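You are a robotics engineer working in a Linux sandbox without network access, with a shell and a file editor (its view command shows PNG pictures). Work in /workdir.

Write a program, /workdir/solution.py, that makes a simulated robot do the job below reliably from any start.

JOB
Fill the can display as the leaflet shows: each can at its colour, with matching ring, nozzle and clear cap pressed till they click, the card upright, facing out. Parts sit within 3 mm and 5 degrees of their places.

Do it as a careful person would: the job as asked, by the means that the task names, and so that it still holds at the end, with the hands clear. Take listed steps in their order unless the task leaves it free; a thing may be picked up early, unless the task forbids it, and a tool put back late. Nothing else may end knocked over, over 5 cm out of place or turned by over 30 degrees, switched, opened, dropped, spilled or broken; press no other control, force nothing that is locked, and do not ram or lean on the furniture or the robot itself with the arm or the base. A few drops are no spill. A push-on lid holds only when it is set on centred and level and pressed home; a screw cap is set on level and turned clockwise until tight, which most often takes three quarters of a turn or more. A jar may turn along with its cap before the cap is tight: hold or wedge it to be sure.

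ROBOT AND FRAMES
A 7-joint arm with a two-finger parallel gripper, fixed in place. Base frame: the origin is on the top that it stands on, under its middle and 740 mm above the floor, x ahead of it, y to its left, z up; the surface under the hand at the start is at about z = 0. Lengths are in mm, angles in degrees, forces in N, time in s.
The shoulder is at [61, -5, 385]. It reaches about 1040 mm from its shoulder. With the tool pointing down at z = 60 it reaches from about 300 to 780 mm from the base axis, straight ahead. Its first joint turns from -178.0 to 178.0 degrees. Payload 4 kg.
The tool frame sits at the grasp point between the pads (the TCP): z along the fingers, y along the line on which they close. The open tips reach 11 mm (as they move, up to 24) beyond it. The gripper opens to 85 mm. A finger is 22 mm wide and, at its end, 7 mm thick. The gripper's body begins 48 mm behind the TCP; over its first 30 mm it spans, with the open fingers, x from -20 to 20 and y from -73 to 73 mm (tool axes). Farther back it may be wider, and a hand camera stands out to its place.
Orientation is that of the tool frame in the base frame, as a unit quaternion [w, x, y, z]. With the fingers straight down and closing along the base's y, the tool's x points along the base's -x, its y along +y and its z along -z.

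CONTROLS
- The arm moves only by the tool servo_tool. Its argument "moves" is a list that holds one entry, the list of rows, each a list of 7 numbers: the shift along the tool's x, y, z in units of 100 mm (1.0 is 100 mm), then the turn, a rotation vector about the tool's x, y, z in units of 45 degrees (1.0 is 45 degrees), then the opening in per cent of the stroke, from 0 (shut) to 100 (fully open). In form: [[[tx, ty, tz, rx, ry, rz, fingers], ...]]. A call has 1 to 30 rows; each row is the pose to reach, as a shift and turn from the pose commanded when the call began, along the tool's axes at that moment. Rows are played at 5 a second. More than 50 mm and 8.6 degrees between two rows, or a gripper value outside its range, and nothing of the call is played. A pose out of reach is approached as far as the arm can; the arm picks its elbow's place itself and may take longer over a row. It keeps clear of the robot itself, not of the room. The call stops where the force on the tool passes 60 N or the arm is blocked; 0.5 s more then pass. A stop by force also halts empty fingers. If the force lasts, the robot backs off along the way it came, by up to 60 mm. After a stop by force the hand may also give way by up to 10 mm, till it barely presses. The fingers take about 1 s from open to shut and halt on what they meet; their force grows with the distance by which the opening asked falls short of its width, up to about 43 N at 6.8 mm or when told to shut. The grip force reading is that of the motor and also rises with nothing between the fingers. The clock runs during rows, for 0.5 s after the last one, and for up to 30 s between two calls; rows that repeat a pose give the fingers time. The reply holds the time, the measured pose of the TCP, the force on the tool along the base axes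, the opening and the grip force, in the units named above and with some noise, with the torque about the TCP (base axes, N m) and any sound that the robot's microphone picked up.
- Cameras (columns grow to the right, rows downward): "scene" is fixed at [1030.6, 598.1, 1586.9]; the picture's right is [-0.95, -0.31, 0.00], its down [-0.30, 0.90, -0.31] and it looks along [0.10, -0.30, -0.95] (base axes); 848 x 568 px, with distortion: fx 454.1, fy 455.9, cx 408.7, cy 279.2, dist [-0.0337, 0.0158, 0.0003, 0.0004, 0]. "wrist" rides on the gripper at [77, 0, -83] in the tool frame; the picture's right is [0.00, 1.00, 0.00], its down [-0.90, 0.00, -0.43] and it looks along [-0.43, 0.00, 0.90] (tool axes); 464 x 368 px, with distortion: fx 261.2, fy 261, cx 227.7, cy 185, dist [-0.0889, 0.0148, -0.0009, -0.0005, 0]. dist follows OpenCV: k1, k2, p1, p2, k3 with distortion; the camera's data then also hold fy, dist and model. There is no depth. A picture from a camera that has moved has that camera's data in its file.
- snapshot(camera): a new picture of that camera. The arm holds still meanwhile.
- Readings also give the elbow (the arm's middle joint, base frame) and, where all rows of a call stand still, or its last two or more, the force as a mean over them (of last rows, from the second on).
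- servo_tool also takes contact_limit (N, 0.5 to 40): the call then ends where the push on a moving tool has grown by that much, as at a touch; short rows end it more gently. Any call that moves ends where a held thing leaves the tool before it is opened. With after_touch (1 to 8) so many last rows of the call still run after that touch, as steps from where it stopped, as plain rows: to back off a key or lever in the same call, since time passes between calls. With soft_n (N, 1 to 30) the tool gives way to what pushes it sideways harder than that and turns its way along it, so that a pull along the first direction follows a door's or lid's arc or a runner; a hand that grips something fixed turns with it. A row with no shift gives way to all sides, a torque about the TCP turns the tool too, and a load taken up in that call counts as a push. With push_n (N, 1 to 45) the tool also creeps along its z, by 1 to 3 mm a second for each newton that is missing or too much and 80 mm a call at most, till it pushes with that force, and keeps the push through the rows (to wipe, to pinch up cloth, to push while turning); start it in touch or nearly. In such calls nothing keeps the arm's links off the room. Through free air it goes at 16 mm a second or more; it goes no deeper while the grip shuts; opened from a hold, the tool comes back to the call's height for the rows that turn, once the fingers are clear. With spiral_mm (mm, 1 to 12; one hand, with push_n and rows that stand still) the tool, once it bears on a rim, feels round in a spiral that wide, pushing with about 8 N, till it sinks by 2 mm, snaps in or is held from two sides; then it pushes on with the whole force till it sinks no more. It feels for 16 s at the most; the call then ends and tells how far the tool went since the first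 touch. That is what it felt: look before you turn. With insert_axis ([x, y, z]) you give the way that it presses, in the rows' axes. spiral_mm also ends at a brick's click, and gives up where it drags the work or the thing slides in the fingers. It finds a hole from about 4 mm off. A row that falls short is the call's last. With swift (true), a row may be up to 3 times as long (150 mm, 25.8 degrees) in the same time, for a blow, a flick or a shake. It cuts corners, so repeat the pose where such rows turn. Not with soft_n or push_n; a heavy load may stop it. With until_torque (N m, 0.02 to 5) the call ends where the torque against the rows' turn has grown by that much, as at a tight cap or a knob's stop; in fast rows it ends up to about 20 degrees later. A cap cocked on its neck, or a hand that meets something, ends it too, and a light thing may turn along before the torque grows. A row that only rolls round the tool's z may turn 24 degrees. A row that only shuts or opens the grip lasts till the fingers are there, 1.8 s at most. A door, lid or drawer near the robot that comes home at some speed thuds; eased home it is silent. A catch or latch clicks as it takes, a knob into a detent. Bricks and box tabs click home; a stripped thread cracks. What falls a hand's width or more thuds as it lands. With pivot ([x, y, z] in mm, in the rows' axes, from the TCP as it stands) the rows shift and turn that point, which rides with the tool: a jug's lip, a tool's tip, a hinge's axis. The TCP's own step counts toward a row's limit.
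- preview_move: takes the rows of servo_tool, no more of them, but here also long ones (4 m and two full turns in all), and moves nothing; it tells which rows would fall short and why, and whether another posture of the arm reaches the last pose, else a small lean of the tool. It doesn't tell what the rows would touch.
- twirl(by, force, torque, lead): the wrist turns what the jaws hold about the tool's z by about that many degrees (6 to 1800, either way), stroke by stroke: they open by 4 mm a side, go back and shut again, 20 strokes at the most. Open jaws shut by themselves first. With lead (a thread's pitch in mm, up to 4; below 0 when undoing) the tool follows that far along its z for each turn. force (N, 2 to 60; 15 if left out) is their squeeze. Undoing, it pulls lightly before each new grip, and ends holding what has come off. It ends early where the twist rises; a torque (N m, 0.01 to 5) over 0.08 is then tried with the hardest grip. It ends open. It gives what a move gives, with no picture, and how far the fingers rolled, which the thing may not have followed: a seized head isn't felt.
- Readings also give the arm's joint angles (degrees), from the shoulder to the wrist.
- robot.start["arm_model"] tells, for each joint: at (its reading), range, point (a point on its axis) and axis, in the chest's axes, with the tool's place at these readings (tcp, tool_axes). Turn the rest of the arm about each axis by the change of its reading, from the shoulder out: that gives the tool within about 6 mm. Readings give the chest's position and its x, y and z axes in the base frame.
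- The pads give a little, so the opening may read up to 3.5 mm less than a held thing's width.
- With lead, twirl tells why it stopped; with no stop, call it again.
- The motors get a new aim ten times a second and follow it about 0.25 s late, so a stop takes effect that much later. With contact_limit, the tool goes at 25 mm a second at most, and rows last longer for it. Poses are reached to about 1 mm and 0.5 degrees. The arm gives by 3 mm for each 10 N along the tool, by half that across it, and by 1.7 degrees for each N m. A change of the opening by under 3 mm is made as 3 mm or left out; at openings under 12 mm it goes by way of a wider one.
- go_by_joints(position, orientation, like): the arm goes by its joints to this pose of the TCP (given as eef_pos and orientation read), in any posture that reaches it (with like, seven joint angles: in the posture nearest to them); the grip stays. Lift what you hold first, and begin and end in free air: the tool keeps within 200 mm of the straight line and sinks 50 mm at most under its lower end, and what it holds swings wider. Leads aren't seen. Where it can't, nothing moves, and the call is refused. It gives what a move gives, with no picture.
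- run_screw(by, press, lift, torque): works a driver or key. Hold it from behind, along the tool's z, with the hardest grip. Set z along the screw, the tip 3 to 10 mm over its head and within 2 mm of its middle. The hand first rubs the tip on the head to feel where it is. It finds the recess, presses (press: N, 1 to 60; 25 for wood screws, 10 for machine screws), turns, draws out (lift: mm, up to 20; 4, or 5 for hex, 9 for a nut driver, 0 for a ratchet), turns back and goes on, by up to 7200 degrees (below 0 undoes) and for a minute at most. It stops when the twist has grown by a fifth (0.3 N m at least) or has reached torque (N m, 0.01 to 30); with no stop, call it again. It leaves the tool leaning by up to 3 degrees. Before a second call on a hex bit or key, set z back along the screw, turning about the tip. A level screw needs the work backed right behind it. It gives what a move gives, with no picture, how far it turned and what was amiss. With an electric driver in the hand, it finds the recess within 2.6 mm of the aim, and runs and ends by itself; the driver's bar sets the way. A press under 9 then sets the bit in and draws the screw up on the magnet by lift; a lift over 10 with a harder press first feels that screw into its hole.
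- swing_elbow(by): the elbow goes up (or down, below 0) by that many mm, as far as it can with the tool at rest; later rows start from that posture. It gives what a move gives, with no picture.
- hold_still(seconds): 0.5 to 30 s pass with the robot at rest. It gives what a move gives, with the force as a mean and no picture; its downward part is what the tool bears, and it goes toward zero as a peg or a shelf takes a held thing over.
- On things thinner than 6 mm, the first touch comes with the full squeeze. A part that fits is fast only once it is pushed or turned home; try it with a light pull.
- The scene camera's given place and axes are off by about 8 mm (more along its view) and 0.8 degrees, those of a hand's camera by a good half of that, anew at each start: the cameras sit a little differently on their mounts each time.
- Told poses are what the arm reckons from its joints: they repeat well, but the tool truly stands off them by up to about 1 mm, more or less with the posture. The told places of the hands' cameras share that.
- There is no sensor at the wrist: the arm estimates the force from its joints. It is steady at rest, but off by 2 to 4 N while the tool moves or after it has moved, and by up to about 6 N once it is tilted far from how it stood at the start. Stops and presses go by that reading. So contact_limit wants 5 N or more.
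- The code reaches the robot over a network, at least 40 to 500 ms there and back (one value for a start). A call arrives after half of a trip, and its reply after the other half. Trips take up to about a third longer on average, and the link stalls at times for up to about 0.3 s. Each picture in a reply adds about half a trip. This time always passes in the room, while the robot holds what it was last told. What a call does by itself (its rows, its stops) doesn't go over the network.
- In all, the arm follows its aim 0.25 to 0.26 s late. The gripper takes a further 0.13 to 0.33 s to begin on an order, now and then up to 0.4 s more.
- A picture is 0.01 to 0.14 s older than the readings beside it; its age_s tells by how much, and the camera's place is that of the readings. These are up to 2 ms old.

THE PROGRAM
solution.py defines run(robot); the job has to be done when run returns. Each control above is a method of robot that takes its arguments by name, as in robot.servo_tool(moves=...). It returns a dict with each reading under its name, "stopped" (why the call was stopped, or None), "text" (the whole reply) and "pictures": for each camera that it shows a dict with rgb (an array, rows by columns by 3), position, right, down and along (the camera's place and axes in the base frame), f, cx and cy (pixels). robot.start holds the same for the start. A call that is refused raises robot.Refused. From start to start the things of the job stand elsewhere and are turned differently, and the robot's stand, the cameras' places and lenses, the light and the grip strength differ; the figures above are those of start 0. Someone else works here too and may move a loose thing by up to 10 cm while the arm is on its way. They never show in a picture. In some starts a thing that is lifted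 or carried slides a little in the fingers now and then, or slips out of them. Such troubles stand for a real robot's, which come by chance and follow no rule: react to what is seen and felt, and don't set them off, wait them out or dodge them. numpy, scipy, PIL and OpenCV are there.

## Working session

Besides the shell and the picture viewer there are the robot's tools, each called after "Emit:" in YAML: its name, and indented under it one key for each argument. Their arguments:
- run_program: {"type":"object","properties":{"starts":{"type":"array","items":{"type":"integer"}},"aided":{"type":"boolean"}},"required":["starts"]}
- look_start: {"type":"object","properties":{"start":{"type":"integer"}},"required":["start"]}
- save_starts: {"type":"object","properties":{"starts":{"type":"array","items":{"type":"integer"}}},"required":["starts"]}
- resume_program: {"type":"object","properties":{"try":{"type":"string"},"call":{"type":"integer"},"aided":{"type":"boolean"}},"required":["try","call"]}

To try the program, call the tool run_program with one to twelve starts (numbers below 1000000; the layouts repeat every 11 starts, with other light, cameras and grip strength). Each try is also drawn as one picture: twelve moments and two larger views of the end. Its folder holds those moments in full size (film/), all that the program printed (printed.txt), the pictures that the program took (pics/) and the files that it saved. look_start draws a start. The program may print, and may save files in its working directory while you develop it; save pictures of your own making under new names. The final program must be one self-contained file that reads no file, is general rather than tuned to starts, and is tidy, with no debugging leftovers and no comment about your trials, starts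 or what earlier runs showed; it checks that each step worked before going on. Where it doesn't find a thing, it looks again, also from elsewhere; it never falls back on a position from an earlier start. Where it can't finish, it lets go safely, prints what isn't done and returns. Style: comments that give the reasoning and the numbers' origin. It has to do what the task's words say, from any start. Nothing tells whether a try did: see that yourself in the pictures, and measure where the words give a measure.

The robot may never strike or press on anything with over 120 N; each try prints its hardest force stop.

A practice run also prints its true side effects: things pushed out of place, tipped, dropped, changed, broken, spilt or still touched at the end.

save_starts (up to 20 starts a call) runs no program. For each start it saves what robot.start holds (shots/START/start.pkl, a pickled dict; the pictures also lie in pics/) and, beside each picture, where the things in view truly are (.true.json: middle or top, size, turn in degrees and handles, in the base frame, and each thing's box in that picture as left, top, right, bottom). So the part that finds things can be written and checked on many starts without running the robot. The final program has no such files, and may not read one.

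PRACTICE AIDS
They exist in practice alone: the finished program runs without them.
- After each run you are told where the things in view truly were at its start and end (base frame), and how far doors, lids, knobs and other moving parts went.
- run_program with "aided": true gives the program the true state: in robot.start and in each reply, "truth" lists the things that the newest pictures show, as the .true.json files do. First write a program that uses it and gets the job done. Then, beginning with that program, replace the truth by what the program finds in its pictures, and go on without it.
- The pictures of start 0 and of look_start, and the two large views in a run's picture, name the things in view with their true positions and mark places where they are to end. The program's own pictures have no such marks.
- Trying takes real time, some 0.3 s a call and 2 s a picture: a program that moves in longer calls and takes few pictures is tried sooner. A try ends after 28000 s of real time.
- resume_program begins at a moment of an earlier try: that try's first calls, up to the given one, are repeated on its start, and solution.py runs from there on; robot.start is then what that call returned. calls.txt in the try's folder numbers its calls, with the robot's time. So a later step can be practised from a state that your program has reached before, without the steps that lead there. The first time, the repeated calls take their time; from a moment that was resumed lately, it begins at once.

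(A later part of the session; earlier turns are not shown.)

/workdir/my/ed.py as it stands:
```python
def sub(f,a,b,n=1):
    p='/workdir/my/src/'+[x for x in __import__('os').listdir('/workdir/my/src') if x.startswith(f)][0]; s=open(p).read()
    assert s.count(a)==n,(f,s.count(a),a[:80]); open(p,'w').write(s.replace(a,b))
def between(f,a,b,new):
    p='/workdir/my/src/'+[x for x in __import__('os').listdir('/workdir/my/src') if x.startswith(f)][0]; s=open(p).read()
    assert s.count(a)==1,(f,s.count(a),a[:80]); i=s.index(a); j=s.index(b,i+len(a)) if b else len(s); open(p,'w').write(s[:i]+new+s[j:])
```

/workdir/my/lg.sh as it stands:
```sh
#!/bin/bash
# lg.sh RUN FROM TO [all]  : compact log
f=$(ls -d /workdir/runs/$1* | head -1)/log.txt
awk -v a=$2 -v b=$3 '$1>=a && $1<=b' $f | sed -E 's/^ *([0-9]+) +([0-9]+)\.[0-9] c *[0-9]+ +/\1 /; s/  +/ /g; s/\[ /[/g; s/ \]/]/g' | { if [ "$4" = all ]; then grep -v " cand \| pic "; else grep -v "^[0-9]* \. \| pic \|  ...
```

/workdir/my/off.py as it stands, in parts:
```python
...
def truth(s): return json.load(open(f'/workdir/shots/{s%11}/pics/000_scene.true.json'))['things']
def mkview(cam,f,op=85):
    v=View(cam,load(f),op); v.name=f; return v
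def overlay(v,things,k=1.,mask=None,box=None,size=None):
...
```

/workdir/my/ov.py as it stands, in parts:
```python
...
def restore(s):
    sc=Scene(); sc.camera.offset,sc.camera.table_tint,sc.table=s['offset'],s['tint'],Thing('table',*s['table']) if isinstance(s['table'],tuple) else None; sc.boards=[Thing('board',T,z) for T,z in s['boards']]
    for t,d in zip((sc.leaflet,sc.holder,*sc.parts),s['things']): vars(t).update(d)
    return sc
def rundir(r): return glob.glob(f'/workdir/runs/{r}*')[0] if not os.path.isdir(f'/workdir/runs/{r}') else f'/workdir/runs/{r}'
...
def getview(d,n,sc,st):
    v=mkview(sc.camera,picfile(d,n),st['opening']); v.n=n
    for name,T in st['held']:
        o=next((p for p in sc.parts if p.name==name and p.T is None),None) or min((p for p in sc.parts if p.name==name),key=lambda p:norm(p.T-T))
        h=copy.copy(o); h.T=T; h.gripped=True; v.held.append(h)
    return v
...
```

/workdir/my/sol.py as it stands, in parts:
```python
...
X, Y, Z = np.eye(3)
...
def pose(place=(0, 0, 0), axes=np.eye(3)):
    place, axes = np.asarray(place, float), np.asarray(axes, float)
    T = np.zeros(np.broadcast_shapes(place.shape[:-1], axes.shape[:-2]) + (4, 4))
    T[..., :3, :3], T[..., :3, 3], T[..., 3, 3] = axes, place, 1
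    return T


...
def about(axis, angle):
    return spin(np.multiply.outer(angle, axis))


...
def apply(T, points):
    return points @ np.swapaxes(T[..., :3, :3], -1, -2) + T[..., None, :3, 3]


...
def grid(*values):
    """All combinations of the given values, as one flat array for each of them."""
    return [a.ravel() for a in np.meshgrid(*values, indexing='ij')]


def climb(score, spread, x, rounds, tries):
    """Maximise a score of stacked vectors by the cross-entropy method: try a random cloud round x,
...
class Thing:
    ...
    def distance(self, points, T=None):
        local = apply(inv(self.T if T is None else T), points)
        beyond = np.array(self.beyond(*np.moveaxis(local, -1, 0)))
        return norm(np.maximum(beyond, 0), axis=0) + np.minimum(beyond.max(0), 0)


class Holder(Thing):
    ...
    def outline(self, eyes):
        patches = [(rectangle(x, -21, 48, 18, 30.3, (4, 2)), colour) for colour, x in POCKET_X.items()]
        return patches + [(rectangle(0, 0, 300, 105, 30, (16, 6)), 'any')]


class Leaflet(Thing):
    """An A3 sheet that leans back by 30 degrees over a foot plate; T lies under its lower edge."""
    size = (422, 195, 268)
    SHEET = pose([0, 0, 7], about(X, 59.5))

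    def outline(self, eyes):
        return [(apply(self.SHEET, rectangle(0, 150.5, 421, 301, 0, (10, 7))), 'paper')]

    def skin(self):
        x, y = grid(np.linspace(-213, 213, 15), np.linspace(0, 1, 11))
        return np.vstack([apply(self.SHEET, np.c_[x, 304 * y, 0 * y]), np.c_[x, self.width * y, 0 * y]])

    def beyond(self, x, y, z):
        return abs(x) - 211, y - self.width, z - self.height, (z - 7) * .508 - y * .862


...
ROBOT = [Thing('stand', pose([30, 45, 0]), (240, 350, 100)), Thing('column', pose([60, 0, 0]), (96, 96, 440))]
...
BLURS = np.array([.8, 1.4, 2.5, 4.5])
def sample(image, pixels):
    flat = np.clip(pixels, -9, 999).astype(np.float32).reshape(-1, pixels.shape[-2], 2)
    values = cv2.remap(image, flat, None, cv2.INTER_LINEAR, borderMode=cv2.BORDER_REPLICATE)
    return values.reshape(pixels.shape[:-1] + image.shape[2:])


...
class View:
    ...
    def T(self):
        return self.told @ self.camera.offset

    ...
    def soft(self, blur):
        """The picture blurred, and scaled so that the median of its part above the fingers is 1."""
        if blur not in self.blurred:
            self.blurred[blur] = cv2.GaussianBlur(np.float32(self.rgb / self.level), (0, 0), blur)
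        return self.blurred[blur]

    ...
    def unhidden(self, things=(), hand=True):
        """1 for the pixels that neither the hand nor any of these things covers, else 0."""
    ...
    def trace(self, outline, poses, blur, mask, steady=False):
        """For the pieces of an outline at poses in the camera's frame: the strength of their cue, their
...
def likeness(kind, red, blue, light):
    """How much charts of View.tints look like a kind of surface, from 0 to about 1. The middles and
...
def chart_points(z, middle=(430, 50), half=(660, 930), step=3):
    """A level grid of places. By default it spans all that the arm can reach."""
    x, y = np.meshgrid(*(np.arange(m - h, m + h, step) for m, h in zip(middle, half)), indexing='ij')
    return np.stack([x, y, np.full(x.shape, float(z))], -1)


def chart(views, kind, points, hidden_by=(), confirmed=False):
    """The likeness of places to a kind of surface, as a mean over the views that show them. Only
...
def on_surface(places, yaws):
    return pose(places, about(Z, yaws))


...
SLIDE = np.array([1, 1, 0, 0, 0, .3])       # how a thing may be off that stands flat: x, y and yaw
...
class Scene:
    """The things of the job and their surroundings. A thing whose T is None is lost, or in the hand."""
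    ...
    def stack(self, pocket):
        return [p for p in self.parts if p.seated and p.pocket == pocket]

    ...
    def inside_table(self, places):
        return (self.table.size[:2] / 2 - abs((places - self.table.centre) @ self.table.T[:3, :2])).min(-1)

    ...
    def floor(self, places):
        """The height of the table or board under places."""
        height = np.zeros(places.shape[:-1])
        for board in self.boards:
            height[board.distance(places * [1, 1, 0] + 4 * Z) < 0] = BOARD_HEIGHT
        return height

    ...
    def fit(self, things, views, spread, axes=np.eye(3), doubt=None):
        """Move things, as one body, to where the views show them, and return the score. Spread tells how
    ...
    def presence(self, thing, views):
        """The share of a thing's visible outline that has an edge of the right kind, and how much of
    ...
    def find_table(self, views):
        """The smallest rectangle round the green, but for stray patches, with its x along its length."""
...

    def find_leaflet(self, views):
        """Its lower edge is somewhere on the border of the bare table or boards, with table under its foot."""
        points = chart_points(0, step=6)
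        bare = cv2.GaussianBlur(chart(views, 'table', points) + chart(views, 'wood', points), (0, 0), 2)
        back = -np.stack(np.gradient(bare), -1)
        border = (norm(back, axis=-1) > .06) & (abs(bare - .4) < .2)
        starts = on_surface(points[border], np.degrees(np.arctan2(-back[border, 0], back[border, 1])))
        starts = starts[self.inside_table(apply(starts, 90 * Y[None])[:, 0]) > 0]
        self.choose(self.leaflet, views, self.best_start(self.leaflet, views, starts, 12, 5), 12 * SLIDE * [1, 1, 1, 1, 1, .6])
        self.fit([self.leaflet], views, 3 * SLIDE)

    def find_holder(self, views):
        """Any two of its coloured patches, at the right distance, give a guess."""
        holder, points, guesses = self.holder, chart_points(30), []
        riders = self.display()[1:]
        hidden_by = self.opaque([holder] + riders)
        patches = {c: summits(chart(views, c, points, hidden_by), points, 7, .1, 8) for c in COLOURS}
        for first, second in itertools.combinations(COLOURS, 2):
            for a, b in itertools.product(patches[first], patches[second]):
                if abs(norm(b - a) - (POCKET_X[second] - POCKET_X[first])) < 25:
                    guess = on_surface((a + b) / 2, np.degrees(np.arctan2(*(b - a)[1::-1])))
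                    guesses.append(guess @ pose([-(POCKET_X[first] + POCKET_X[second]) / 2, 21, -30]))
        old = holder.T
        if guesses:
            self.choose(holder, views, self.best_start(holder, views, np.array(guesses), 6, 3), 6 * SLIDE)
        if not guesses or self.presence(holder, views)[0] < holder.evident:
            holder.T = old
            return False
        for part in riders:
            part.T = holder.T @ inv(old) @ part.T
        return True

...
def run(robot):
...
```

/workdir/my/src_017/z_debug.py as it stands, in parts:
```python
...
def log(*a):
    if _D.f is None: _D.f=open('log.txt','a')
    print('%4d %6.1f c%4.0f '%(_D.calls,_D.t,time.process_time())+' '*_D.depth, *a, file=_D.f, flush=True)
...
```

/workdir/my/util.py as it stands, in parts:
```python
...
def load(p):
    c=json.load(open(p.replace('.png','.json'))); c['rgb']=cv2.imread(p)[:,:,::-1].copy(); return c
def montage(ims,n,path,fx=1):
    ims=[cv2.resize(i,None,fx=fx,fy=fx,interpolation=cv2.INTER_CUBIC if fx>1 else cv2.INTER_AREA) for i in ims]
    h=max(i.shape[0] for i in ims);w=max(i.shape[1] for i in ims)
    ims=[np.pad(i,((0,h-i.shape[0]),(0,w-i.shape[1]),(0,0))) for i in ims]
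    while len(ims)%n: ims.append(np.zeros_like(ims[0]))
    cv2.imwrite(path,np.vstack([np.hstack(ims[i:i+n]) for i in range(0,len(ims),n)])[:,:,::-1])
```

View /workdir/my/a.png

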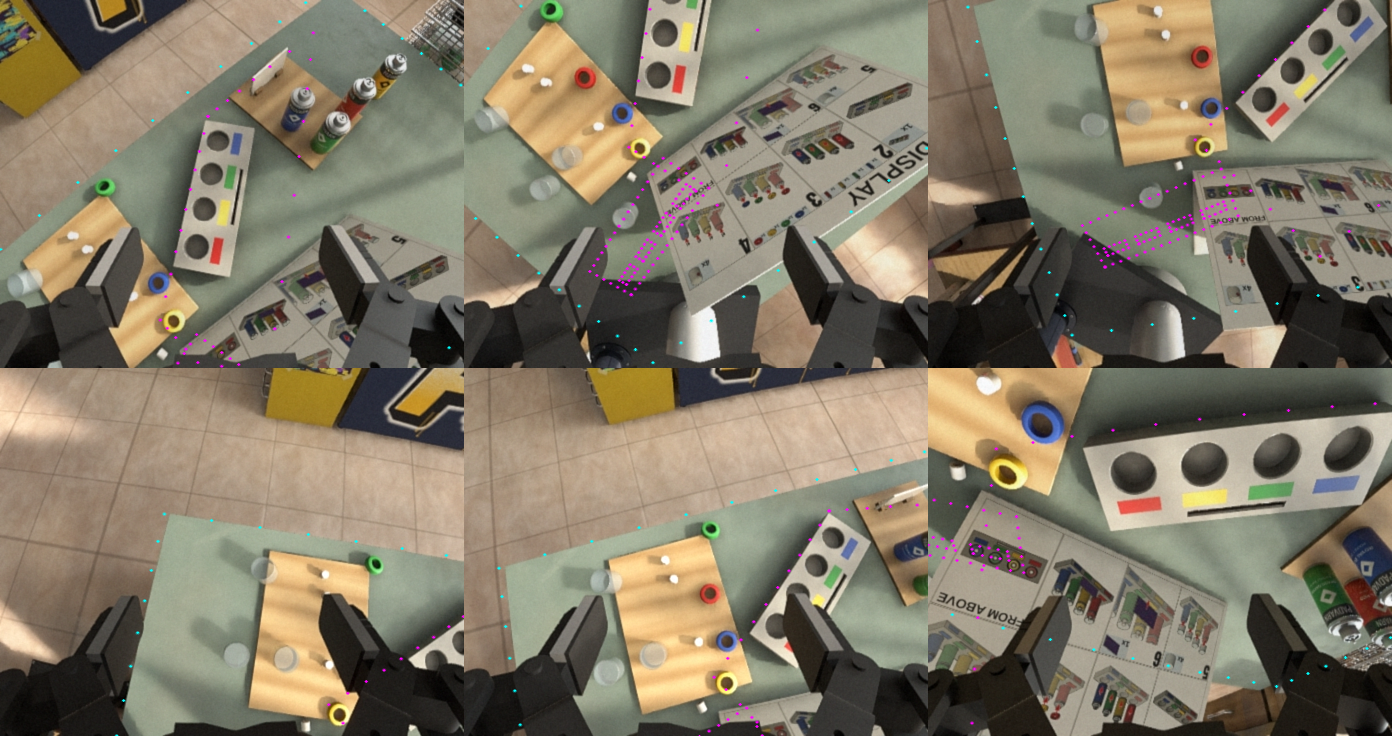

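View /workdir/my/b.png

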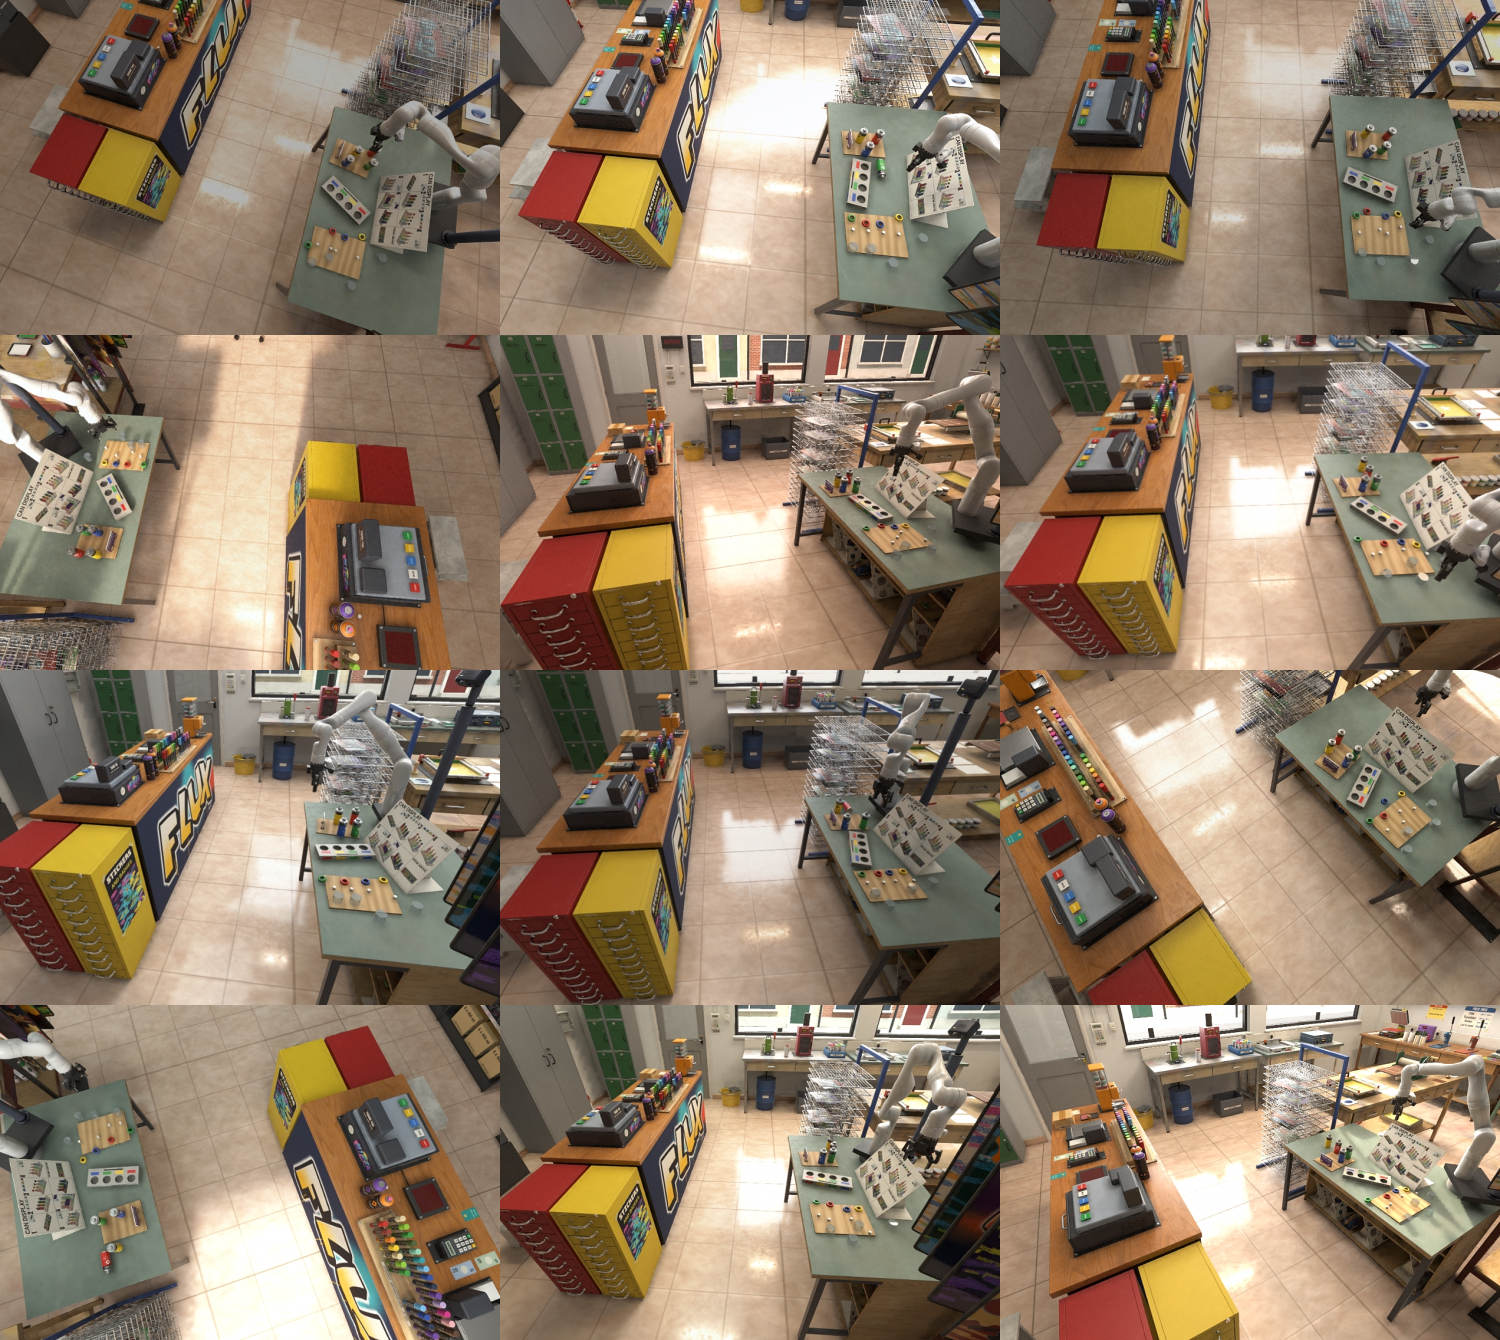

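```bash
cd /workdir/my; cat ed.py; cat > e1.py <<'E'
from ed import *
between('e_', "    def find_leaflet(self, views):", "    def find_holder(self, views):", '''    def sheet_evidence(self, poses, views):
        """For poses of the leaflet: the share of its sheet that shows table or wood instead, and how
        well the views agree on its print (a correlation, which is nil for any other surface)."""
        points, bare, prints, showing = apply(poses, Leaflet.PRINT), 0, [], []
        for view in views:
            pixels, tints = view.pixels(points), view.tints(points)
            sight = apply(inv(poses @ Leaflet.SHEET), view.T[None, :3, 3])[:, 0] - 150 * Y
            shows = sample(view.unhidden(), pixels) * 1.
            bare += (shows * (likeness('table', *tints) + likeness('wood', *tints))).sum(1)
            showing.append(shows.sum(1))
            detail = np.log((sample(view.soft(BLURS[2]), pixels).mean(-1) + .1) / (sample(view.soft(8), pixels).mean(-1) + .1))
            prints.append((detail, shows * (sight[:, 2] > .25 * norm(sight, axis=1))[:, None]))
        shared, total = 0, .003 * len(Leaflet.PRINT)        # a small overlap must not pass for agreement
        for (a, shows_a), (b, shows_b) in itertools.combinations(prints, 2):
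            shared += (2 * a * b * shows_a * shows_b).sum(1)
            total += ((a * a + b * b) * shows_a * shows_b).sum(1)
        return bare / (sum(showing) + 1), shared / total

    def find_leaflet(self, views):
        """Its lower edge is somewhere on the border of the bare table or boards, with table under its foot."""
        points = chart_points(0, step=6)
        bare = cv2.GaussianBlur(chart(views, 'table', points) + chart(views, 'wood', points), (0, 0), 2)
        back = -np.stack(np.gradient(bare), -1)
        border = (norm(back, axis=-1) > .04) & (abs(bare - .45) < .15)
        starts = on_surface(points[border], np.degrees(np.arctan2(-back[border, 0], back[border, 1])))
        starts = starts[self.inside_table(apply(starts, 90 * Y[None])[:, 0]) > 0]

        def merit(poses):
            bare, agreement = self.sheet_evidence(poses, views)
            return agreement - bare

        merits, results = merit(starts), []
        for _ in range(5):
            start = starts[merits.argmax()]
            merits[norm(starts[:, :3, 3] - start[:3, 3], axis=1) < 40] = -np.inf
            x = climb(lambda x: merit(start @ on_surface(x * [1, 1, 0], x[:, 2])), [25, 10, 6], np.zeros(3), 8, 60)
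            results.append(start @ on_surface(x * [1, 1, 0], x[2]))
        self.leaflet.T = results[merit(np.array(results)).argmax()]
        self.DBG = np.array(self.sheet_evidence(np.array(results), views)), np.array(results)[:, :2, 3]
        self.fit([self.leaflet], views, 8 * SLIDE)
        return merit(self.leaflet.T[None])[0] > .3

''')
sub('b_', "    SHEET = pose([0, 0, 7], about(X, 59.5))\n", "    SHEET = pose([0, 0, 7], about(X, 59.5))\n    PRINT = apply(SHEET, np.stack(grid(np.linspace(-200, 200, 24), np.linspace(10, 290, 17), [0]), -1))\n")
E
python e1.py; cat > t25.py <<'E'
from ov import *
def sweepviews(run,n,sc):
    d=rundir(run); fs=sorted(glob.glob(d+'/pics/*wrist.png'),key=lambda f:int(os.path.basename(f).split('_')[0]))
    fs=[f for f in fs if not os.path.basename(f).startswith('000')]
    vs=[]
    for f in fs[:n]:
        v=mkview(sc.camera,f)
        if v.T[2,3]<480: break
        vs.append(v)
    return vs
def one(run):
    s=int(run.split('start')[1]); sc=Scene(); vs=sweepviews(run,11,sc); t0=time.time()
    sc.find_table(vs); t1=time.time(); ok=sc.find_leaflet(vs)
    tr=[t for t in truth(s) if 'leaflet' in t['name']]
    e=sc.sheet_evidence(sc.leaflet.T[None],vs)
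    print(run,len(vs),'%.1f'%(time.time()-t1),ok,sc.leaflet.T[:2,3],'yaw%.0f'%np.degrees(np.arctan2(sc.leaflet.T[1,0],sc.leaflet.T[0,0])),'bare %.2f agr %.2f pres %.2f'%(e[0][0],e[1][0],sc.presence(sc.leaflet,vs)[0]),[(t['centre'],t['yaw']) for t in tr],'\n     ',(sc.DBG[0]*100).round().tolist(),norm(sc.DBG[1]-sc.leaflet.T[:2,3],axis=1).round(),flush=True)
if __name__=='__main__':
    from multiprocessing import Pool
    L=sys.argv[1:] or [f'018_start{s}' for s in (12,16,18,20)]+[f'016_start{s}' for s in (0,5,1,7)]+[f'008_start{s}' for s in range(11)]
    with Pool(2) as P: P.map(one,L,1)
E
python t25.py
```

```text
def sub(f,a,b,n=1):
    p='/workdir/my/src/'+[x for x in __import__('os').listdir('/workdir/my/src') if x.startswith(f)][0]; s=open(p).read()
    assert s.count(a)==n,(f,s.count(a),a[:80]); open(p,'w').write(s.replace(a,b))
def between(f,a,b,new):
    p='/workdir/my/src/'+[x for x in __import__('os').listdir('/workdir/my/src') if x.startswith(f)][0]; s=open(p).read()
    assert s.count(a)==1,(f,s.count(a),a[:80]); i=s.index(a); j=s.index(b,i+len(a)) if b else len(s); open(p,'w').write(s[:i]+new+s[j:])
018_start12 5 1.8 True [ 498.1 -125.6] yaw126 bare 0.10 agr 0.87 pres 0.86 [] 
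      [[10.0, 10.0, 15.0, 10.0, 10.0], [88.0, 88.0, 84.0, 87.0, 85.0]] [ 1.  2. 68.  4.  1.]
018_start16 5 2.1 True [467.4 -57.2] yaw129 bare 0.13 agr 0.76 pres 0.83 [] 
      [[13.0, 18.0, 13.0, 16.0, 15.0], [82.0, 85.0, 74.0, 82.0, 75.0]] [22. 56. 12. 39. 32.]
018_start18 6 2.5 True [186.6 362.3] yaw95 bare 0.11 agr 0.74 pres 0.82 [] 
      [[11.0, 11.0, 14.0, 11.0, 23.0], [79.0, 78.0, 79.0, 78.0, 85.0]] [  6.   7.  23.   7. 109.]
018_start20 6 2.9 True [448.4 -68.2] yaw139 bare 0.08 agr 0.72 pres 0.82 [] 
      [[8.0, 8.0, 10.0, 20.0, 8.0], [80.0, 79.0, 77.0, 83.0, 80.0]] [  9.  10.  16. 106.   8.]
016_start5 5 1.9 True [459.1 -52.6] yaw129 bare 0.11 agr 0.69 pres 0.93 [] 
      [[12.0, 11.0, 13.0, 11.0, 31.0], [73.0, 71.0, 72.0, 69.0, 76.0]] [  1.   5.  18.   4. 181.]
016_start0 9 3.4 True [311.1 111.4] yaw91 bare 0.07 agr 0.58 pres 0.79 [] 
      [[7.0, 7.0, 7.0, 7.0, 11.0], [63.0, 63.0, 61.0, 61.0, 63.0]] [ 4.  4.  3.  5. 20.]
016_start1 5 2.0 True [ 493.7 -121.2] yaw127 bare 0.11 agr 0.79 pres 0.88 [] 
      [[12.0, 12.0, 11.0, 20.0, 13.0], [88.0, 78.0, 86.0, 86.0, 80.0]] [ 4. 13.  5. 87. 13.]
016_start7 6 2.6 True [182.2 367.7] yaw96 bare 0.07 agr 0.88 pres 0.96 [] 
      [[7.0, 7.0, 7.0, 12.0, 7.0], [90.0, 90.0, 89.0, 86.0, 90.0]] [ 2.  2.  2. 39.  1.]
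008_start0 8 3.0 True [312.  111.5] yaw91 bare 0.07 agr 0.58 pres 0.84 [] 
      [[8.0, 11.0, 8.0, 21.0, 8.0], [69.0, 64.0, 68.0, 70.0, 68.0]] [ 6. 16.  6. 69.  6.]
008_start1 8 3.2 True [ 494.3 -120.7] yaw127 bare 0.13 agr 0.89 pres 0.85 [] 
      [[13.0, 13.0, 14.0, 14.0, 13.0], [90.0, 91.0, 85.0, 86.0, 90.0]] [2. 2. 7. 5. 3.]
008_start2 8 3.2 True [475.3 -90.8] yaw132 bare 0.11 agr 0.91 pres 0.89 [] 
      [[11.0, 11.0, 21.0, 11.0, 11.0], [92.0, 90.0, 93.0, 91.0, 92.0]] [  3.   2. 321.   2.   3.]
008_start3 8 3.4 True [413.3  15.2] yaw133 bare 0.15 agr 0.62 pres 0.61 [] 
      [[13.0, 9.0, 9.0, 10.0, 10.0], [77.0, 74.0, 71.0, 74.0, 73.0]] [16.  7.  6.  7.  9.]
008_start4 8 3.1 True [461.5 -87. ] yaw125 bare 0.10 agr 0.90 pres 0.95 [] 
      [[10.0, 10.0, 10.0, 10.0, 10.0], [90.0, 90.0, 90.0, 89.0, 90.0]] [0. 1. 1. 1. 0.]
008_start5 8 3.4 True [459.6 -52.6] yaw129 bare 0.13 agr 0.67 pres 0.82 [] 
      [[13.0, 13.0, 19.0, 19.0, 15.0], [73.0, 66.0, 73.0, 70.0, 69.0]] [ 3.  6. 63. 54. 27.]
008_start6 8 2.9 True [192.5 412.7] yaw110 bare 0.12 agr 0.65 pres 0.35 [] 
      [[13.0, 13.0, 17.0, 12.0, 23.0], [70.0, 73.0, 72.0, 76.0, 53.0]] [ 29.  28.  85.  23. 355.]
008_start7 8 3.1 True [183.1 366.5] yaw95 bare 0.07 agr 0.79 pres 0.96 [] 
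      [[9.0, 8.0, 9.0, 9.0, 15.0], [82.0, 79.0, 80.0, 81.0, 74.0]] [18. 16. 19. 18. 78.]
008_start8 8 3.2 True [511.8 -85.9] yaw135 bare 0.16 agr 0.83 pres 0.69 [] 
      [[13.0, 12.0, 13.0, 12.0, 12.0], [87.0, 85.0, 83.0, 86.0, 82.0]] [16.  6. 12.  6.  7.]
008_start9 8 3.3 True [445.6 -66.2] yaw139 bare 0.09 agr 0.84 pres 0.83 [] 
      [[8.0, 8.0, 8.0, 8.0, 8.0], [90.0, 90.0, 90.0, 87.0, 90.0]] [6. 6. 6. 8. 6.]
008_start10 8 3.3 True [-30.7  71. ] yaw-34 bare 0.08 agr 0.91 pres 0.09 [] 
      [[9.0, 10.0, 6.0, 9.0, 10.0], [89.0, 90.0, 91.0, 90.0, 88.0]] [407. 394.  17. 406. 400.]
```

```bash
cd /workdir/my; cat > e1.py <<'E'
from ed import *
between('e_', "    def sheet_evidence(self, poses, views):", "    def find_holder(self, views):", '''    def sheet_merit(self, poses, views, masks):
        """For poses of the leaflet, from 0 (anywhere else) to 2: how well the views agree on its print, plus
        the share of its outline that has an edge, less twice the share that shows table or wood instead.
        No one of these would do, since the sheet is as dark as the table in shade and as pale as the floor."""
        points, prints, sums = apply(poses, Leaflet.PRINT), [], 0
        for view, mask in zip(views, masks):
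            pixels, tints = view.pixels(points), view.tints(points)
            shows, bare = sample(mask, pixels) * 1., likeness('table', *tints) + likeness('wood', *tints)
            (edge, length, edge_shows), = view.trace(self.leaflet.outline, inv(view.T) @ poses, BLURS[2], mask)
            sums += np.array([[(bare * shows).sum(1), shows.sum(1)],
                              [(np.tanh(edge / .1) * length * edge_shows).sum(1), (length * edge_shows).sum(1)]])
            fine, coarse = (sample(view.soft(blur), pixels).mean(-1) + .1 for blur in (BLURS[2], 8))
            eyes = apply(inv(poses @ Leaflet.SHEET), view.T[None, :3, 3]) - 150 * Y
            prints.append((np.tanh(5 * np.log(fine / coarse)), shows * (eyes[..., 2] > .25 * norm(eyes, axis=-1))))
        shared, total = 0, .05 * len(Leaflet.PRINT)         # a small overlap must not pass for agreement
        for (a, shows_a), (b, shows_b) in itertools.combinations(prints, 2):
            shared += (2 * a * b * shows_a * shows_b).sum(1)
            total += ((a * a + b * b) * shows_a * shows_b).sum(1)
        bare, edged = sums[:, 0] / (sums[:, 1] + 100)
        self.DBG2 = shared / total, edged, bare
        return shared / total + edged - 2 * bare

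    def find_leaflet(self, views):
        """Its lower edge is somewhere on the border of the bare table or boards, with table under its foot."""
        points, masks = chart_points(0, step=6), [view.unhidden(ROBOT) for view in views]
        bare = cv2.GaussianBlur(chart(views, 'table', points) + chart(views, 'wood', points), (0, 0), 2)
        back = -np.stack(np.gradient(bare), -1)
        border = (norm(back, axis=-1) > .04) & (abs(bare - .45) < .15)
        starts = on_surface(points[border], np.degrees(np.arctan2(-back[border, 0], back[border, 1])))
        feet = apply(starts, 90 * Y[None])[:, 0]
        starts = starts[(self.inside_table(feet) > 0) & (ROBOT[0].distance(feet) > 40)]
        merits, results = self.sheet_merit(starts, views, masks), []
        for _ in range(6):
            start = starts[merits.argmax()]
            merits[norm(starts[:, :3, 3] - start[:3, 3], axis=1) < 40] = -np.inf
            x = climb(lambda x: self.sheet_merit(start @ on_surface(x * [1, 1, 0], x[:, 2]), views, masks),
                      [25, 10, 6], np.zeros(3), 10, 60)
            results.append(start @ on_surface(x * [1, 1, 0], x[2]))
        merits = self.sheet_merit(np.array(results), views, masks)
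        self.leaflet.T = results[merits.argmax()]
        self.DBG = np.array([merits, *self.DBG2]), np.array(results)[:, :2, 3]
        return merits.max() > .9

''')
E
python e1.py; sed -i 's/e=sc.sheet_evidence(sc.leaflet.T\[None\],vs)/e=sc.DBG[0][:,sc.DBG[0][0].argmax()]/; s/.bare %.2f agr %.2f pres %.2f.%(e\[0\]\[0\],e\[1\]\[0\],/"m %.2f agr %.2f edge %.2f bare %.2f pres %.2f"%(*e,/; s/(sc.DBG\[0\]\*100)/(sc.DBG[0][0]*100)/' t25.py; python t25.py
```

```text
018_start12 5 2.4 True [ 497.2 -121.9] yaw126 m 1.43 agr 0.86 edge 0.74 bare 0.09 pres 0.85 [] 
      [143.0, 143.0, 143.0, 142.0, 143.0, 133.0] [0. 0. 0. 1. 0. 4.]
018_start16 5 2.5 True [465.1 -57.3] yaw129 m 1.23 agr 0.77 edge 0.68 bare 0.11 pres 0.80 [] 
      [123.0, 123.0, 123.0, 123.0, 121.0, 85.0] [  0.   0.   0.   0.   1. 102.]
018_start18 6 2.8 True [185.7 363.5] yaw95 m 1.35 agr 0.80 edge 0.75 bare 0.10 pres 0.81 [] 
      [135.0, 135.0, 135.0, 97.0, 90.0, 24.0] [  0.   0.   0.  88.  65. 221.]
018_start20 6 3.5 True [444.5 -67.4] yaw140 m 1.35 agr 0.76 edge 0.73 bare 0.07 pres 0.75 [] 
      [135.0, 99.0, 130.0, 135.0, 79.0, 133.0] [  3.  61.   4.   0. 143.   1.]
016_start5 5 2.4 True [459.8 -52.3] yaw129 m 1.42 agr 0.78 edge 0.83 bare 0.10 pres 0.92 [] 
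      [142.0, 142.0, 142.0, 99.0, 90.0, 60.0] [  0.   0.   0.  53.  84. 175.]
016_start0 9 4.1 True [312.5 107.8] yaw90 m 1.36 agr 0.68 edge 0.82 bare 0.07 pres 0.83 [] 
      [136.0, 136.0, 135.0, 135.0, 135.0, 134.0] [0. 0. 1. 0. 1. 1.]
016_start1 5 2.4 True [ 494.3 -119.7] yaw127 m 1.45 agr 0.85 edge 0.80 bare 0.10 pres 0.91 [] 
      [145.0, 144.0, 145.0, 144.0, 143.0, 144.0] [0. 1. 0. 1. 1. 1.]
016_start7 6 2.8 True [182.8 368.8] yaw95 m 1.64 agr 0.91 edge 0.86 bare 0.07 pres 0.92 [] 
      [164.0, 163.0, 128.0, 161.0, 125.0, 162.0] [ 0.  0. 54.  2. 55.  2.]
008_start0 8 3.6 True [314.1 112.9] yaw91 m 1.40 agr 0.69 edge 0.83 bare 0.06 pres 0.78 [] 
      [140.0, 139.0, 140.0, 137.0, 140.0, 134.0] [0. 0. 0. 1. 0. 3.]
008_start1 8 3.6 True [ 495.2 -121.3] yaw127 m 1.51 agr 0.89 edge 0.86 bare 0.12 pres 0.88 [] 
      [151.0, 150.0, 150.0, 151.0, 101.0, 117.0] [ 2.  2.  1.  0. 88. 48.]
008_start2 8 3.6 True [475.6 -91.5] yaw132 m 1.52 agr 0.91 edge 0.82 bare 0.10 pres 0.93 [] 
      [152.0, 152.0, 152.0, 149.0, 151.0, 82.0] [  0.   0.   0.   1.   0. 138.]
008_start3 8 3.8 True [405.5  15.9] yaw133 m 1.24 agr 0.76 edge 0.66 bare 0.09 pres 0.57 [] 
      [124.0, 82.0, 121.0, 121.0, 121.0, 62.0] [  0.  86.   4.   1.   2. 192.]
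008_start4 8 3.7 True [461.1 -87.3] yaw125 m 1.55 agr 0.88 edge 0.85 bare 0.09 pres 0.95 [] 
      [155.0, 155.0, 155.0, 155.0, 155.0, 152.0] [0. 0. 0. 0. 2. 3.]
008_start5 8 3.8 True [459.5 -49.9] yaw129 m 1.34 agr 0.75 edge 0.82 bare 0.12 pres 0.79 [] 
      [134.0, 134.0, 134.0, 134.0, 86.0, 134.0] [ 0.  0.  0.  0. 91.  1.]
008_start6 8 3.6 True [186.2 392.4] yaw102 m 1.13 agr 0.73 edge 0.54 bare 0.07 pres 0.50 [] 
      [113.0, 86.0, 111.0, 111.0, 31.0, 80.0] [  0.  70.   2.   3. 328. 193.]
008_start7 8 3.8 True [180.5 370.8] yaw96 m 1.51 agr 0.81 edge 0.82 bare 0.06 pres 0.90 [] 
      [151.0, 146.0, 142.0, 149.0, 147.0, 79.0] [  0.   2.   5.   1.   6. 209.]
008_start8 8 3.7 True [506.8 -85.8] yaw136 m 1.26 agr 0.85 edge 0.66 bare 0.13 pres 0.62 [] 
      [126.0, 126.0, 126.0, 126.0, 123.0, 126.0] [0. 0. 0. 0. 1. 1.]
008_start9 8 3.6 True [444.2 -68.2] yaw139 m 1.45 agr 0.88 edge 0.73 bare 0.08 pres 0.82 [] 
      [145.0, 145.0, 145.0, 144.0, 143.0, 144.0] [0. 1. 0. 1. 1. 1.]
008_start10 8 3.7 True [376.2 104.1] yaw44 m 1.62 agr 0.90 edge 0.89 bare 0.08 pres 0.96 [] 
      [161.0, 161.0, 161.0, 162.0, 113.0, 161.0] [  0.   0.   1.   0. 154.   0.]
```

```bash
cd /workdir/my; cat > t26.py <<'E'
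from t25 import *
ims=[]
for run in sys.argv[1:]:
    sc=Scene(); vs=sweepviews(run,11,sc); sc.find_table(vs); sc.find_leaflet(vs)
    vs=sorted(vs,key=lambda v:-sample(v.unhidden(),v.pixels(apply(sc.leaflet.T,Leaflet.PRINT))).sum())[:3]
    for v in vs:
        im=v.rgb.copy(); P=v.pixels(apply(sc.leaflet.T,sc.leaflet.outline(None)[0][0]))
        cv2.polylines(im,[P.clip(-2000,2000).astype(np.int32)],True,(255,0,255),1); ims.append(im)
montage(ims,3,'a.png')
E
python t26.py 008_start6 008_start3 018_start16
```

```text
/workdir/my/t26.py:5: RuntimeWarning: overflow encountered in scalar negative
  vs=sorted(vs,key=lambda v:-sample(v.unhidden(),v.pixels(apply(sc.leaflet.T,Leaflet.PRINT))).sum())[:3]
```

View /workdir/my/a.png

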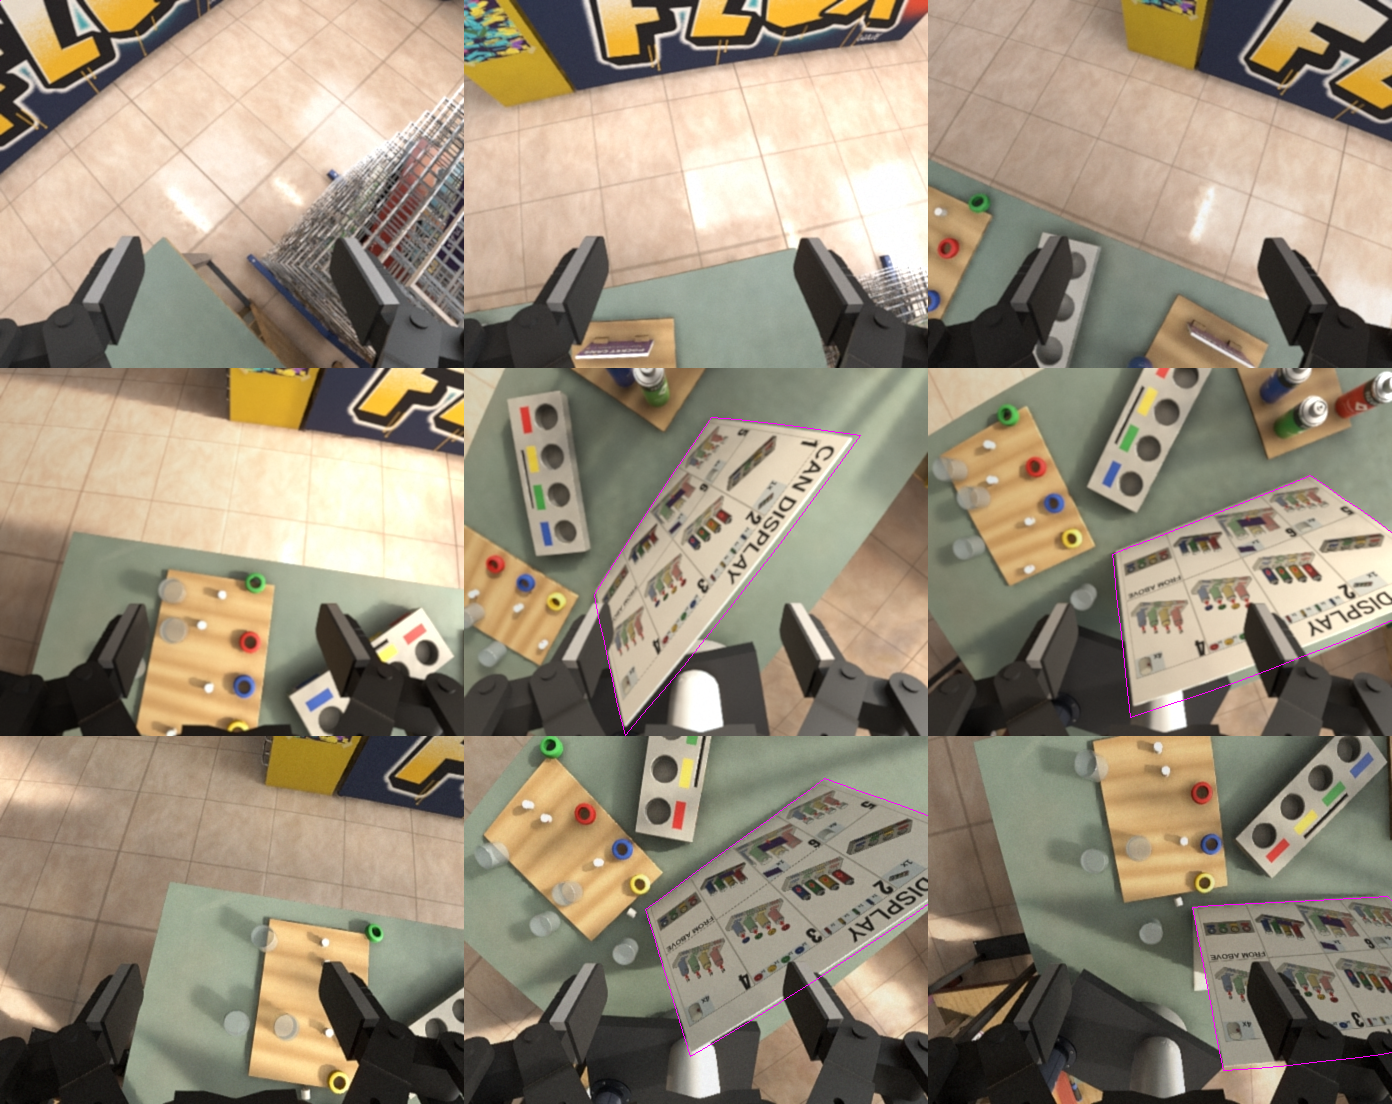

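```bash
cd /workdir/my; W=150 ./lg.sh 018_start20 684 800 | grep -v "display\|> insert" | head -60; grep " pic " /workdir/runs/018_start20/log.txt | awk '$1>684{printf "%s ",$1}'; echo; W=130 ./lg.sh 018_start12 620 660 all | tail -42
```

```text
684 #### PART card None
684 > pick card
685 > inspect card
690 = card [838.5 -17.3 40.5] t0 y135 ERR [0.5 0.7 -0.5] tilt 0/0 dyaw0.1 pres [1.0, 0.98]
690 take c8.2 [835.1 -13.9 75.1] lean30 head-225 q [8. 69. 0. 48. 32. 49. -72.]
693 place card [838.4 -17.4 40.5] t0 y135 ERR [0.4 0.6 -0.5] tilt 0/0 dyaw-0.1 pres 1.00 1.00
696 place card [838.4 -17.5 40.5] t0 y135 ERR [0.4 0.5 -0.5] tilt 0/0 dyaw0.1 pres 1.00 0.98
698 took [-29.3 0. 61.] pitch 150.2
699 > deliver card True
699 bring False [228.3 455.4 67.5] lean30 head-110 q [70. 41. 0. 129. 0. -20. 0.]
703 grip [-29.3 0. 61.] pitch 150.2 card [229.9 460.5 90.2] t0 y-110 ERR [-0.1 0.5 0.2] tilt 0/0 dyaw-0.3
703 > set_down card
705 > regrip_card 0.0
711 took [1.3 0. 79.4] pitch -179.6
712 bring False [469.5 -439.4 79.4] lean0 head-227 q [-47. 55. 0. 70. 0. 56. 0.]
717 grip [1.3 0. 79.4] pitch -179.6 card [469.9 -440. 88.9] t0 y133 ERR [-2.1 2. -0.1] tilt 0/0 dyaw-0.1
717 > set_down card
719 > regrip_card 0.0
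724 took [0.4 -0. 79.7] pitch 179.9
725 bring False [469.6 -439.6 79.7] lean0 head-227 q [-47. 55. 0. 71. 0. 55. 0.]
727 grip [0.4 -0. 79.7] pitch 179.9 card [470.3 -439.7 89.6] t0 y133 ERR [5.3 -4.7 -0.4] tilt 0/0 dyaw-0.1
727 > set_down card
729 > regrip_card 1.4210854715202004e-14
734 took [-1.3 0. 79.3] pitch 179.9
735 bring True [569.5 154.5 97.2] lean3 head-150 q [19. 46. 0. 88. 4. 46. 9.]
740 grip [-1.3 0. 79.3] pitch 179.9 card [569.6 151.5 107.3] t3 y-150 ERR [5.6 3.5 0.3] tilt 3/3 dyaw0.1
742 grip [-1.3 0. 79.3] pitch 179.9 card [570.9 153.1 74.9] t3 y-150 ERR [5.9 4.1 -0.1] tilt 3/3 dyaw0.1
747 grip [-1.3 0. 79.3] pitch 179.9 card [570.5 152.9 74.5] t3 y-150 ERR [6.5 3.9 -0.5] tilt 3/4 dyaw0.1
752 grip [-1.3 0. 79.3] pitch 179.9 card [570.4 152.9 74.8] t3 y-150 ERR [7.4 3.9 -0.2] tilt 3/4 dyaw0.1
757 grip [-1.3 0. 79.3] pitch 179.9 card [570.6 152.6 74.2] t3 y-150 ERR [7.6 4.6 -0.8] tilt 3/4 dyaw0.0
762 grip [-1.3 0. 79.3] pitch 179.9 card [571.2 153.8 74.3] t3 y-150 ERR [7.2 3.8 -0.7] tilt 3/4 dyaw0.0
767 grip [-1.3 0. 79.3] pitch 179.9 card [570.2 153.5 74.3] t3 y-150 ERR [8.2 4.5 -1.7] tilt 3/7 dyaw0.6
772 grip [-1.3 0. 79.3] pitch 179.9 card [570.6 153.2 74.] t3 y-150 ERR [8.6 5.2 -2.] tilt 3/7 dyaw0.6
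777 grip [-1.3 0. 79.3] pitch 179.9 card [570.6 154.4 74.8] t3 y-151 ERR [8.6 4.4 -1.2] tilt 3/7 dyaw0.1
782 grip [-1.3 0. 79.3] pitch 179.9 card [570.3 153.8 73.8] t3 y-150 ERR [8.3 5.8 -2.2] tilt 3/8 dyaw0.6
787 grip [-1.3 0. 79.3] pitch 179.9 card [570.4 153.5 74.3] t3 y-150 ERR [8.4 4.5 -1.7] tilt 3/7 dyaw0.6
789 > leave card True
792 > withdraw
793 END
688 690 693 696 703 708 717 722 727 732 740 742 747 752 757 762 767 772 777 782 787 792 
626 . go_by [852.3 -32.8 169.3] F [-0.8 -1.5 0.7] op 85.2 g 0.1 q [8 67 1 44 31 52 112] 
627 = card [908. -88.9 40.5] t0 y135 ERR [-1. 0.1 -0.5] tilt 0/0 dyaw0.0 pres [1.0, 0.94]
627 take c9.2 [898. -78.9 79.5] lean30 head-225 q [2. 83. 0. 15. 24. 63. -55.]
628 . servo 2 [852.5 -33.2 168.9] F [-0. -1.4 0.3] op 19.9 g 0.1 q 
629 . go_by [897.9 -78.9 129.3] F [-0.7 -1.2 -1.3] op 19.9 g 0.1 q [2 83 1 15 23 63 -54] 
630 place card [908.8 -89.1 40.5] t0 y135 ERR [-0.2 -0.1 -0.5] tilt 0/0 dyaw-0.0 pres 1.00 1.00
631 . servo 3 [898.8 -79.2 129.] F [-0.5 -1.2 -0.8] op 19.9 g 0.1 q 
632 . servo 15 T [898.9 -78.8 79.1] F [0.1 -1.1 0.1] op 19.9 g 0.0 q 
633 place card [908.9 -89.4 40.5] t0 y135 ERR [-0.1 -0.4 -0.5] tilt 0/0 dyaw-0.0 pres 1.00 1.00
634 . servo 3 [898.9 -78.8 79.3] F [0.1 -1.1 0.2] op 19.9 g 0.1 q 
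635 . servo 2 [898.9 -78.8 79.1] F [0.2 -1.2 -0.6] op 4.1 g 26.2 q 
635 took [-23.2 0. 68.8] pitch 149.8
636 . servo 4 [898.7 -79.2 139.2] F [-0.5 -1.9 0.2] op 4.1 g 26.0 q 
636 > deliver card True
636 bring False [322.1 407.8 71.1] lean30 head-123 q [57. 40. 0. 129. 0. -20. 0.]
637 . go_by [831.5 -74.6 259.1] F [0. -2.1 -0.9] op 4.1 g 26.2 q [4 58 3 46 23 57 -58] 
638 . go_by [644.6 313.4 148.] F [-0.9 -1.1 -1.7] op 4.1 g 26.5 q [30 50 0 88 15 19 -31] 
639 . go_by [322. 407.8 128.3] F [-0.2 -1.7 -1.1] op 4.1 g 26.7 q [58 40 1 129 1 -20 -1] 
640 grip [-23.2 0. 68.8] pitch 149.8 card [330.3 419.8 90.] t0 y-123 ERR [0.3 0.8 -0.] tilt 0/0 dyaw0.2
640 > set_down card
641 . servo 4 [322.1 407.5 83.] F [-0.2 -1.6 -1.] op 4.1 g 25.5 q 
642 . servo 7 T [322.7 408.6 71.] F [-1.4 -2.1 1.3] op 4.1 g 25.8 q stopped in row 6: the force on the tool changed by as much as 
642 > regrip_card 0.0
643 . servo 2 [322.7 408.6 70.9] F [-1.1 -1.7 0.7] op 13.9 g 0.1 q 
644 . servo 7 [331.3 421.5 79.3] F [-0.8 -1.1 0.] op 13.9 g 0.2 q 
646 . servo 3 [330.9 420.3 79.3] F [-1.2 -1. -0.2] op 13.9 g 0.1 q 
647 . servo 2 [330.9 420.3 79.2] F [-1.1 -0.9 -0.1] op 4.1 g 26.2 q 
647 took [-1.1 -0. 79.2] pitch 179.9
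648 . servo 4 [330.1 420.7 139.5] F [-0.4 -1.4 -0.8] op 0.0 g 23.9 q stopped in row 4: the held thing left the tool; the commanded
648 !! TROUBLE the card slipped out of the fingers
648 > pick card
649 . servo 2 [330.2 420.6 139.2] F [-0.4 -1.3 -0.7] op 85.2 g 0.0 q 
649 > inspect card
649 > search card
650 . go_by [385.7 435.7 234.2] F [0.3 -0.6 -0.6] op 85.2 g 0.1 q [51 44 0 73 -5 68 -34] 
652 . go_by [358.6 316.3 216.1] F [-1. -0.1 -0.8] op 85.2 g 0.1 q [34 28 1 115 -34 36 -80] 
654 . go_by [425.8 380.8 208.4] F [-0.8 -1.6 0.1] op 85.2 g 0.0 q [32 46 0 82 -28 64 -61] 
655 . go_by [475.8 381.2 187.6] F [-0.9 0. -0.2] op 85.2 g 0.1 q [30 64 -1 49 -22 90 -41] 
656 find ['card None']
657 . go_by [484.5 454.8 234.3] F [-0.6 -1.5 -2.1] op 85.2 g 0.2 q [45 56 0 48 -4 82 -30] 
659 . go_by [457.5 334.8 215.8] F [-0.6 -1. -0.8] op 85.2 g 0.1 q [30 37 2 96 -29 46 -84] 
660 find ['card None']
```

```bash
cd /workdir/my; cat > t27.py <<'E'
from ov import *
ims=[]
for run,ns in (('018_start20',(696,708,722,732,740,742)),('018_start12',(645,651,653))):
    d=rundir(run); S=pickle.load(open(d+'/states.pkl','rb'))
    for n in ns:
        st=S.get(n) or S[max(k for k in S if k<n)]; sc=restore(st); v=getview(d,n,sc,st)
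        ims.append(overlay(v,[sc.card]+v.held,1))
montage(ims,3,'a.png')
E
python t27.py
```

```text
(no output)
```

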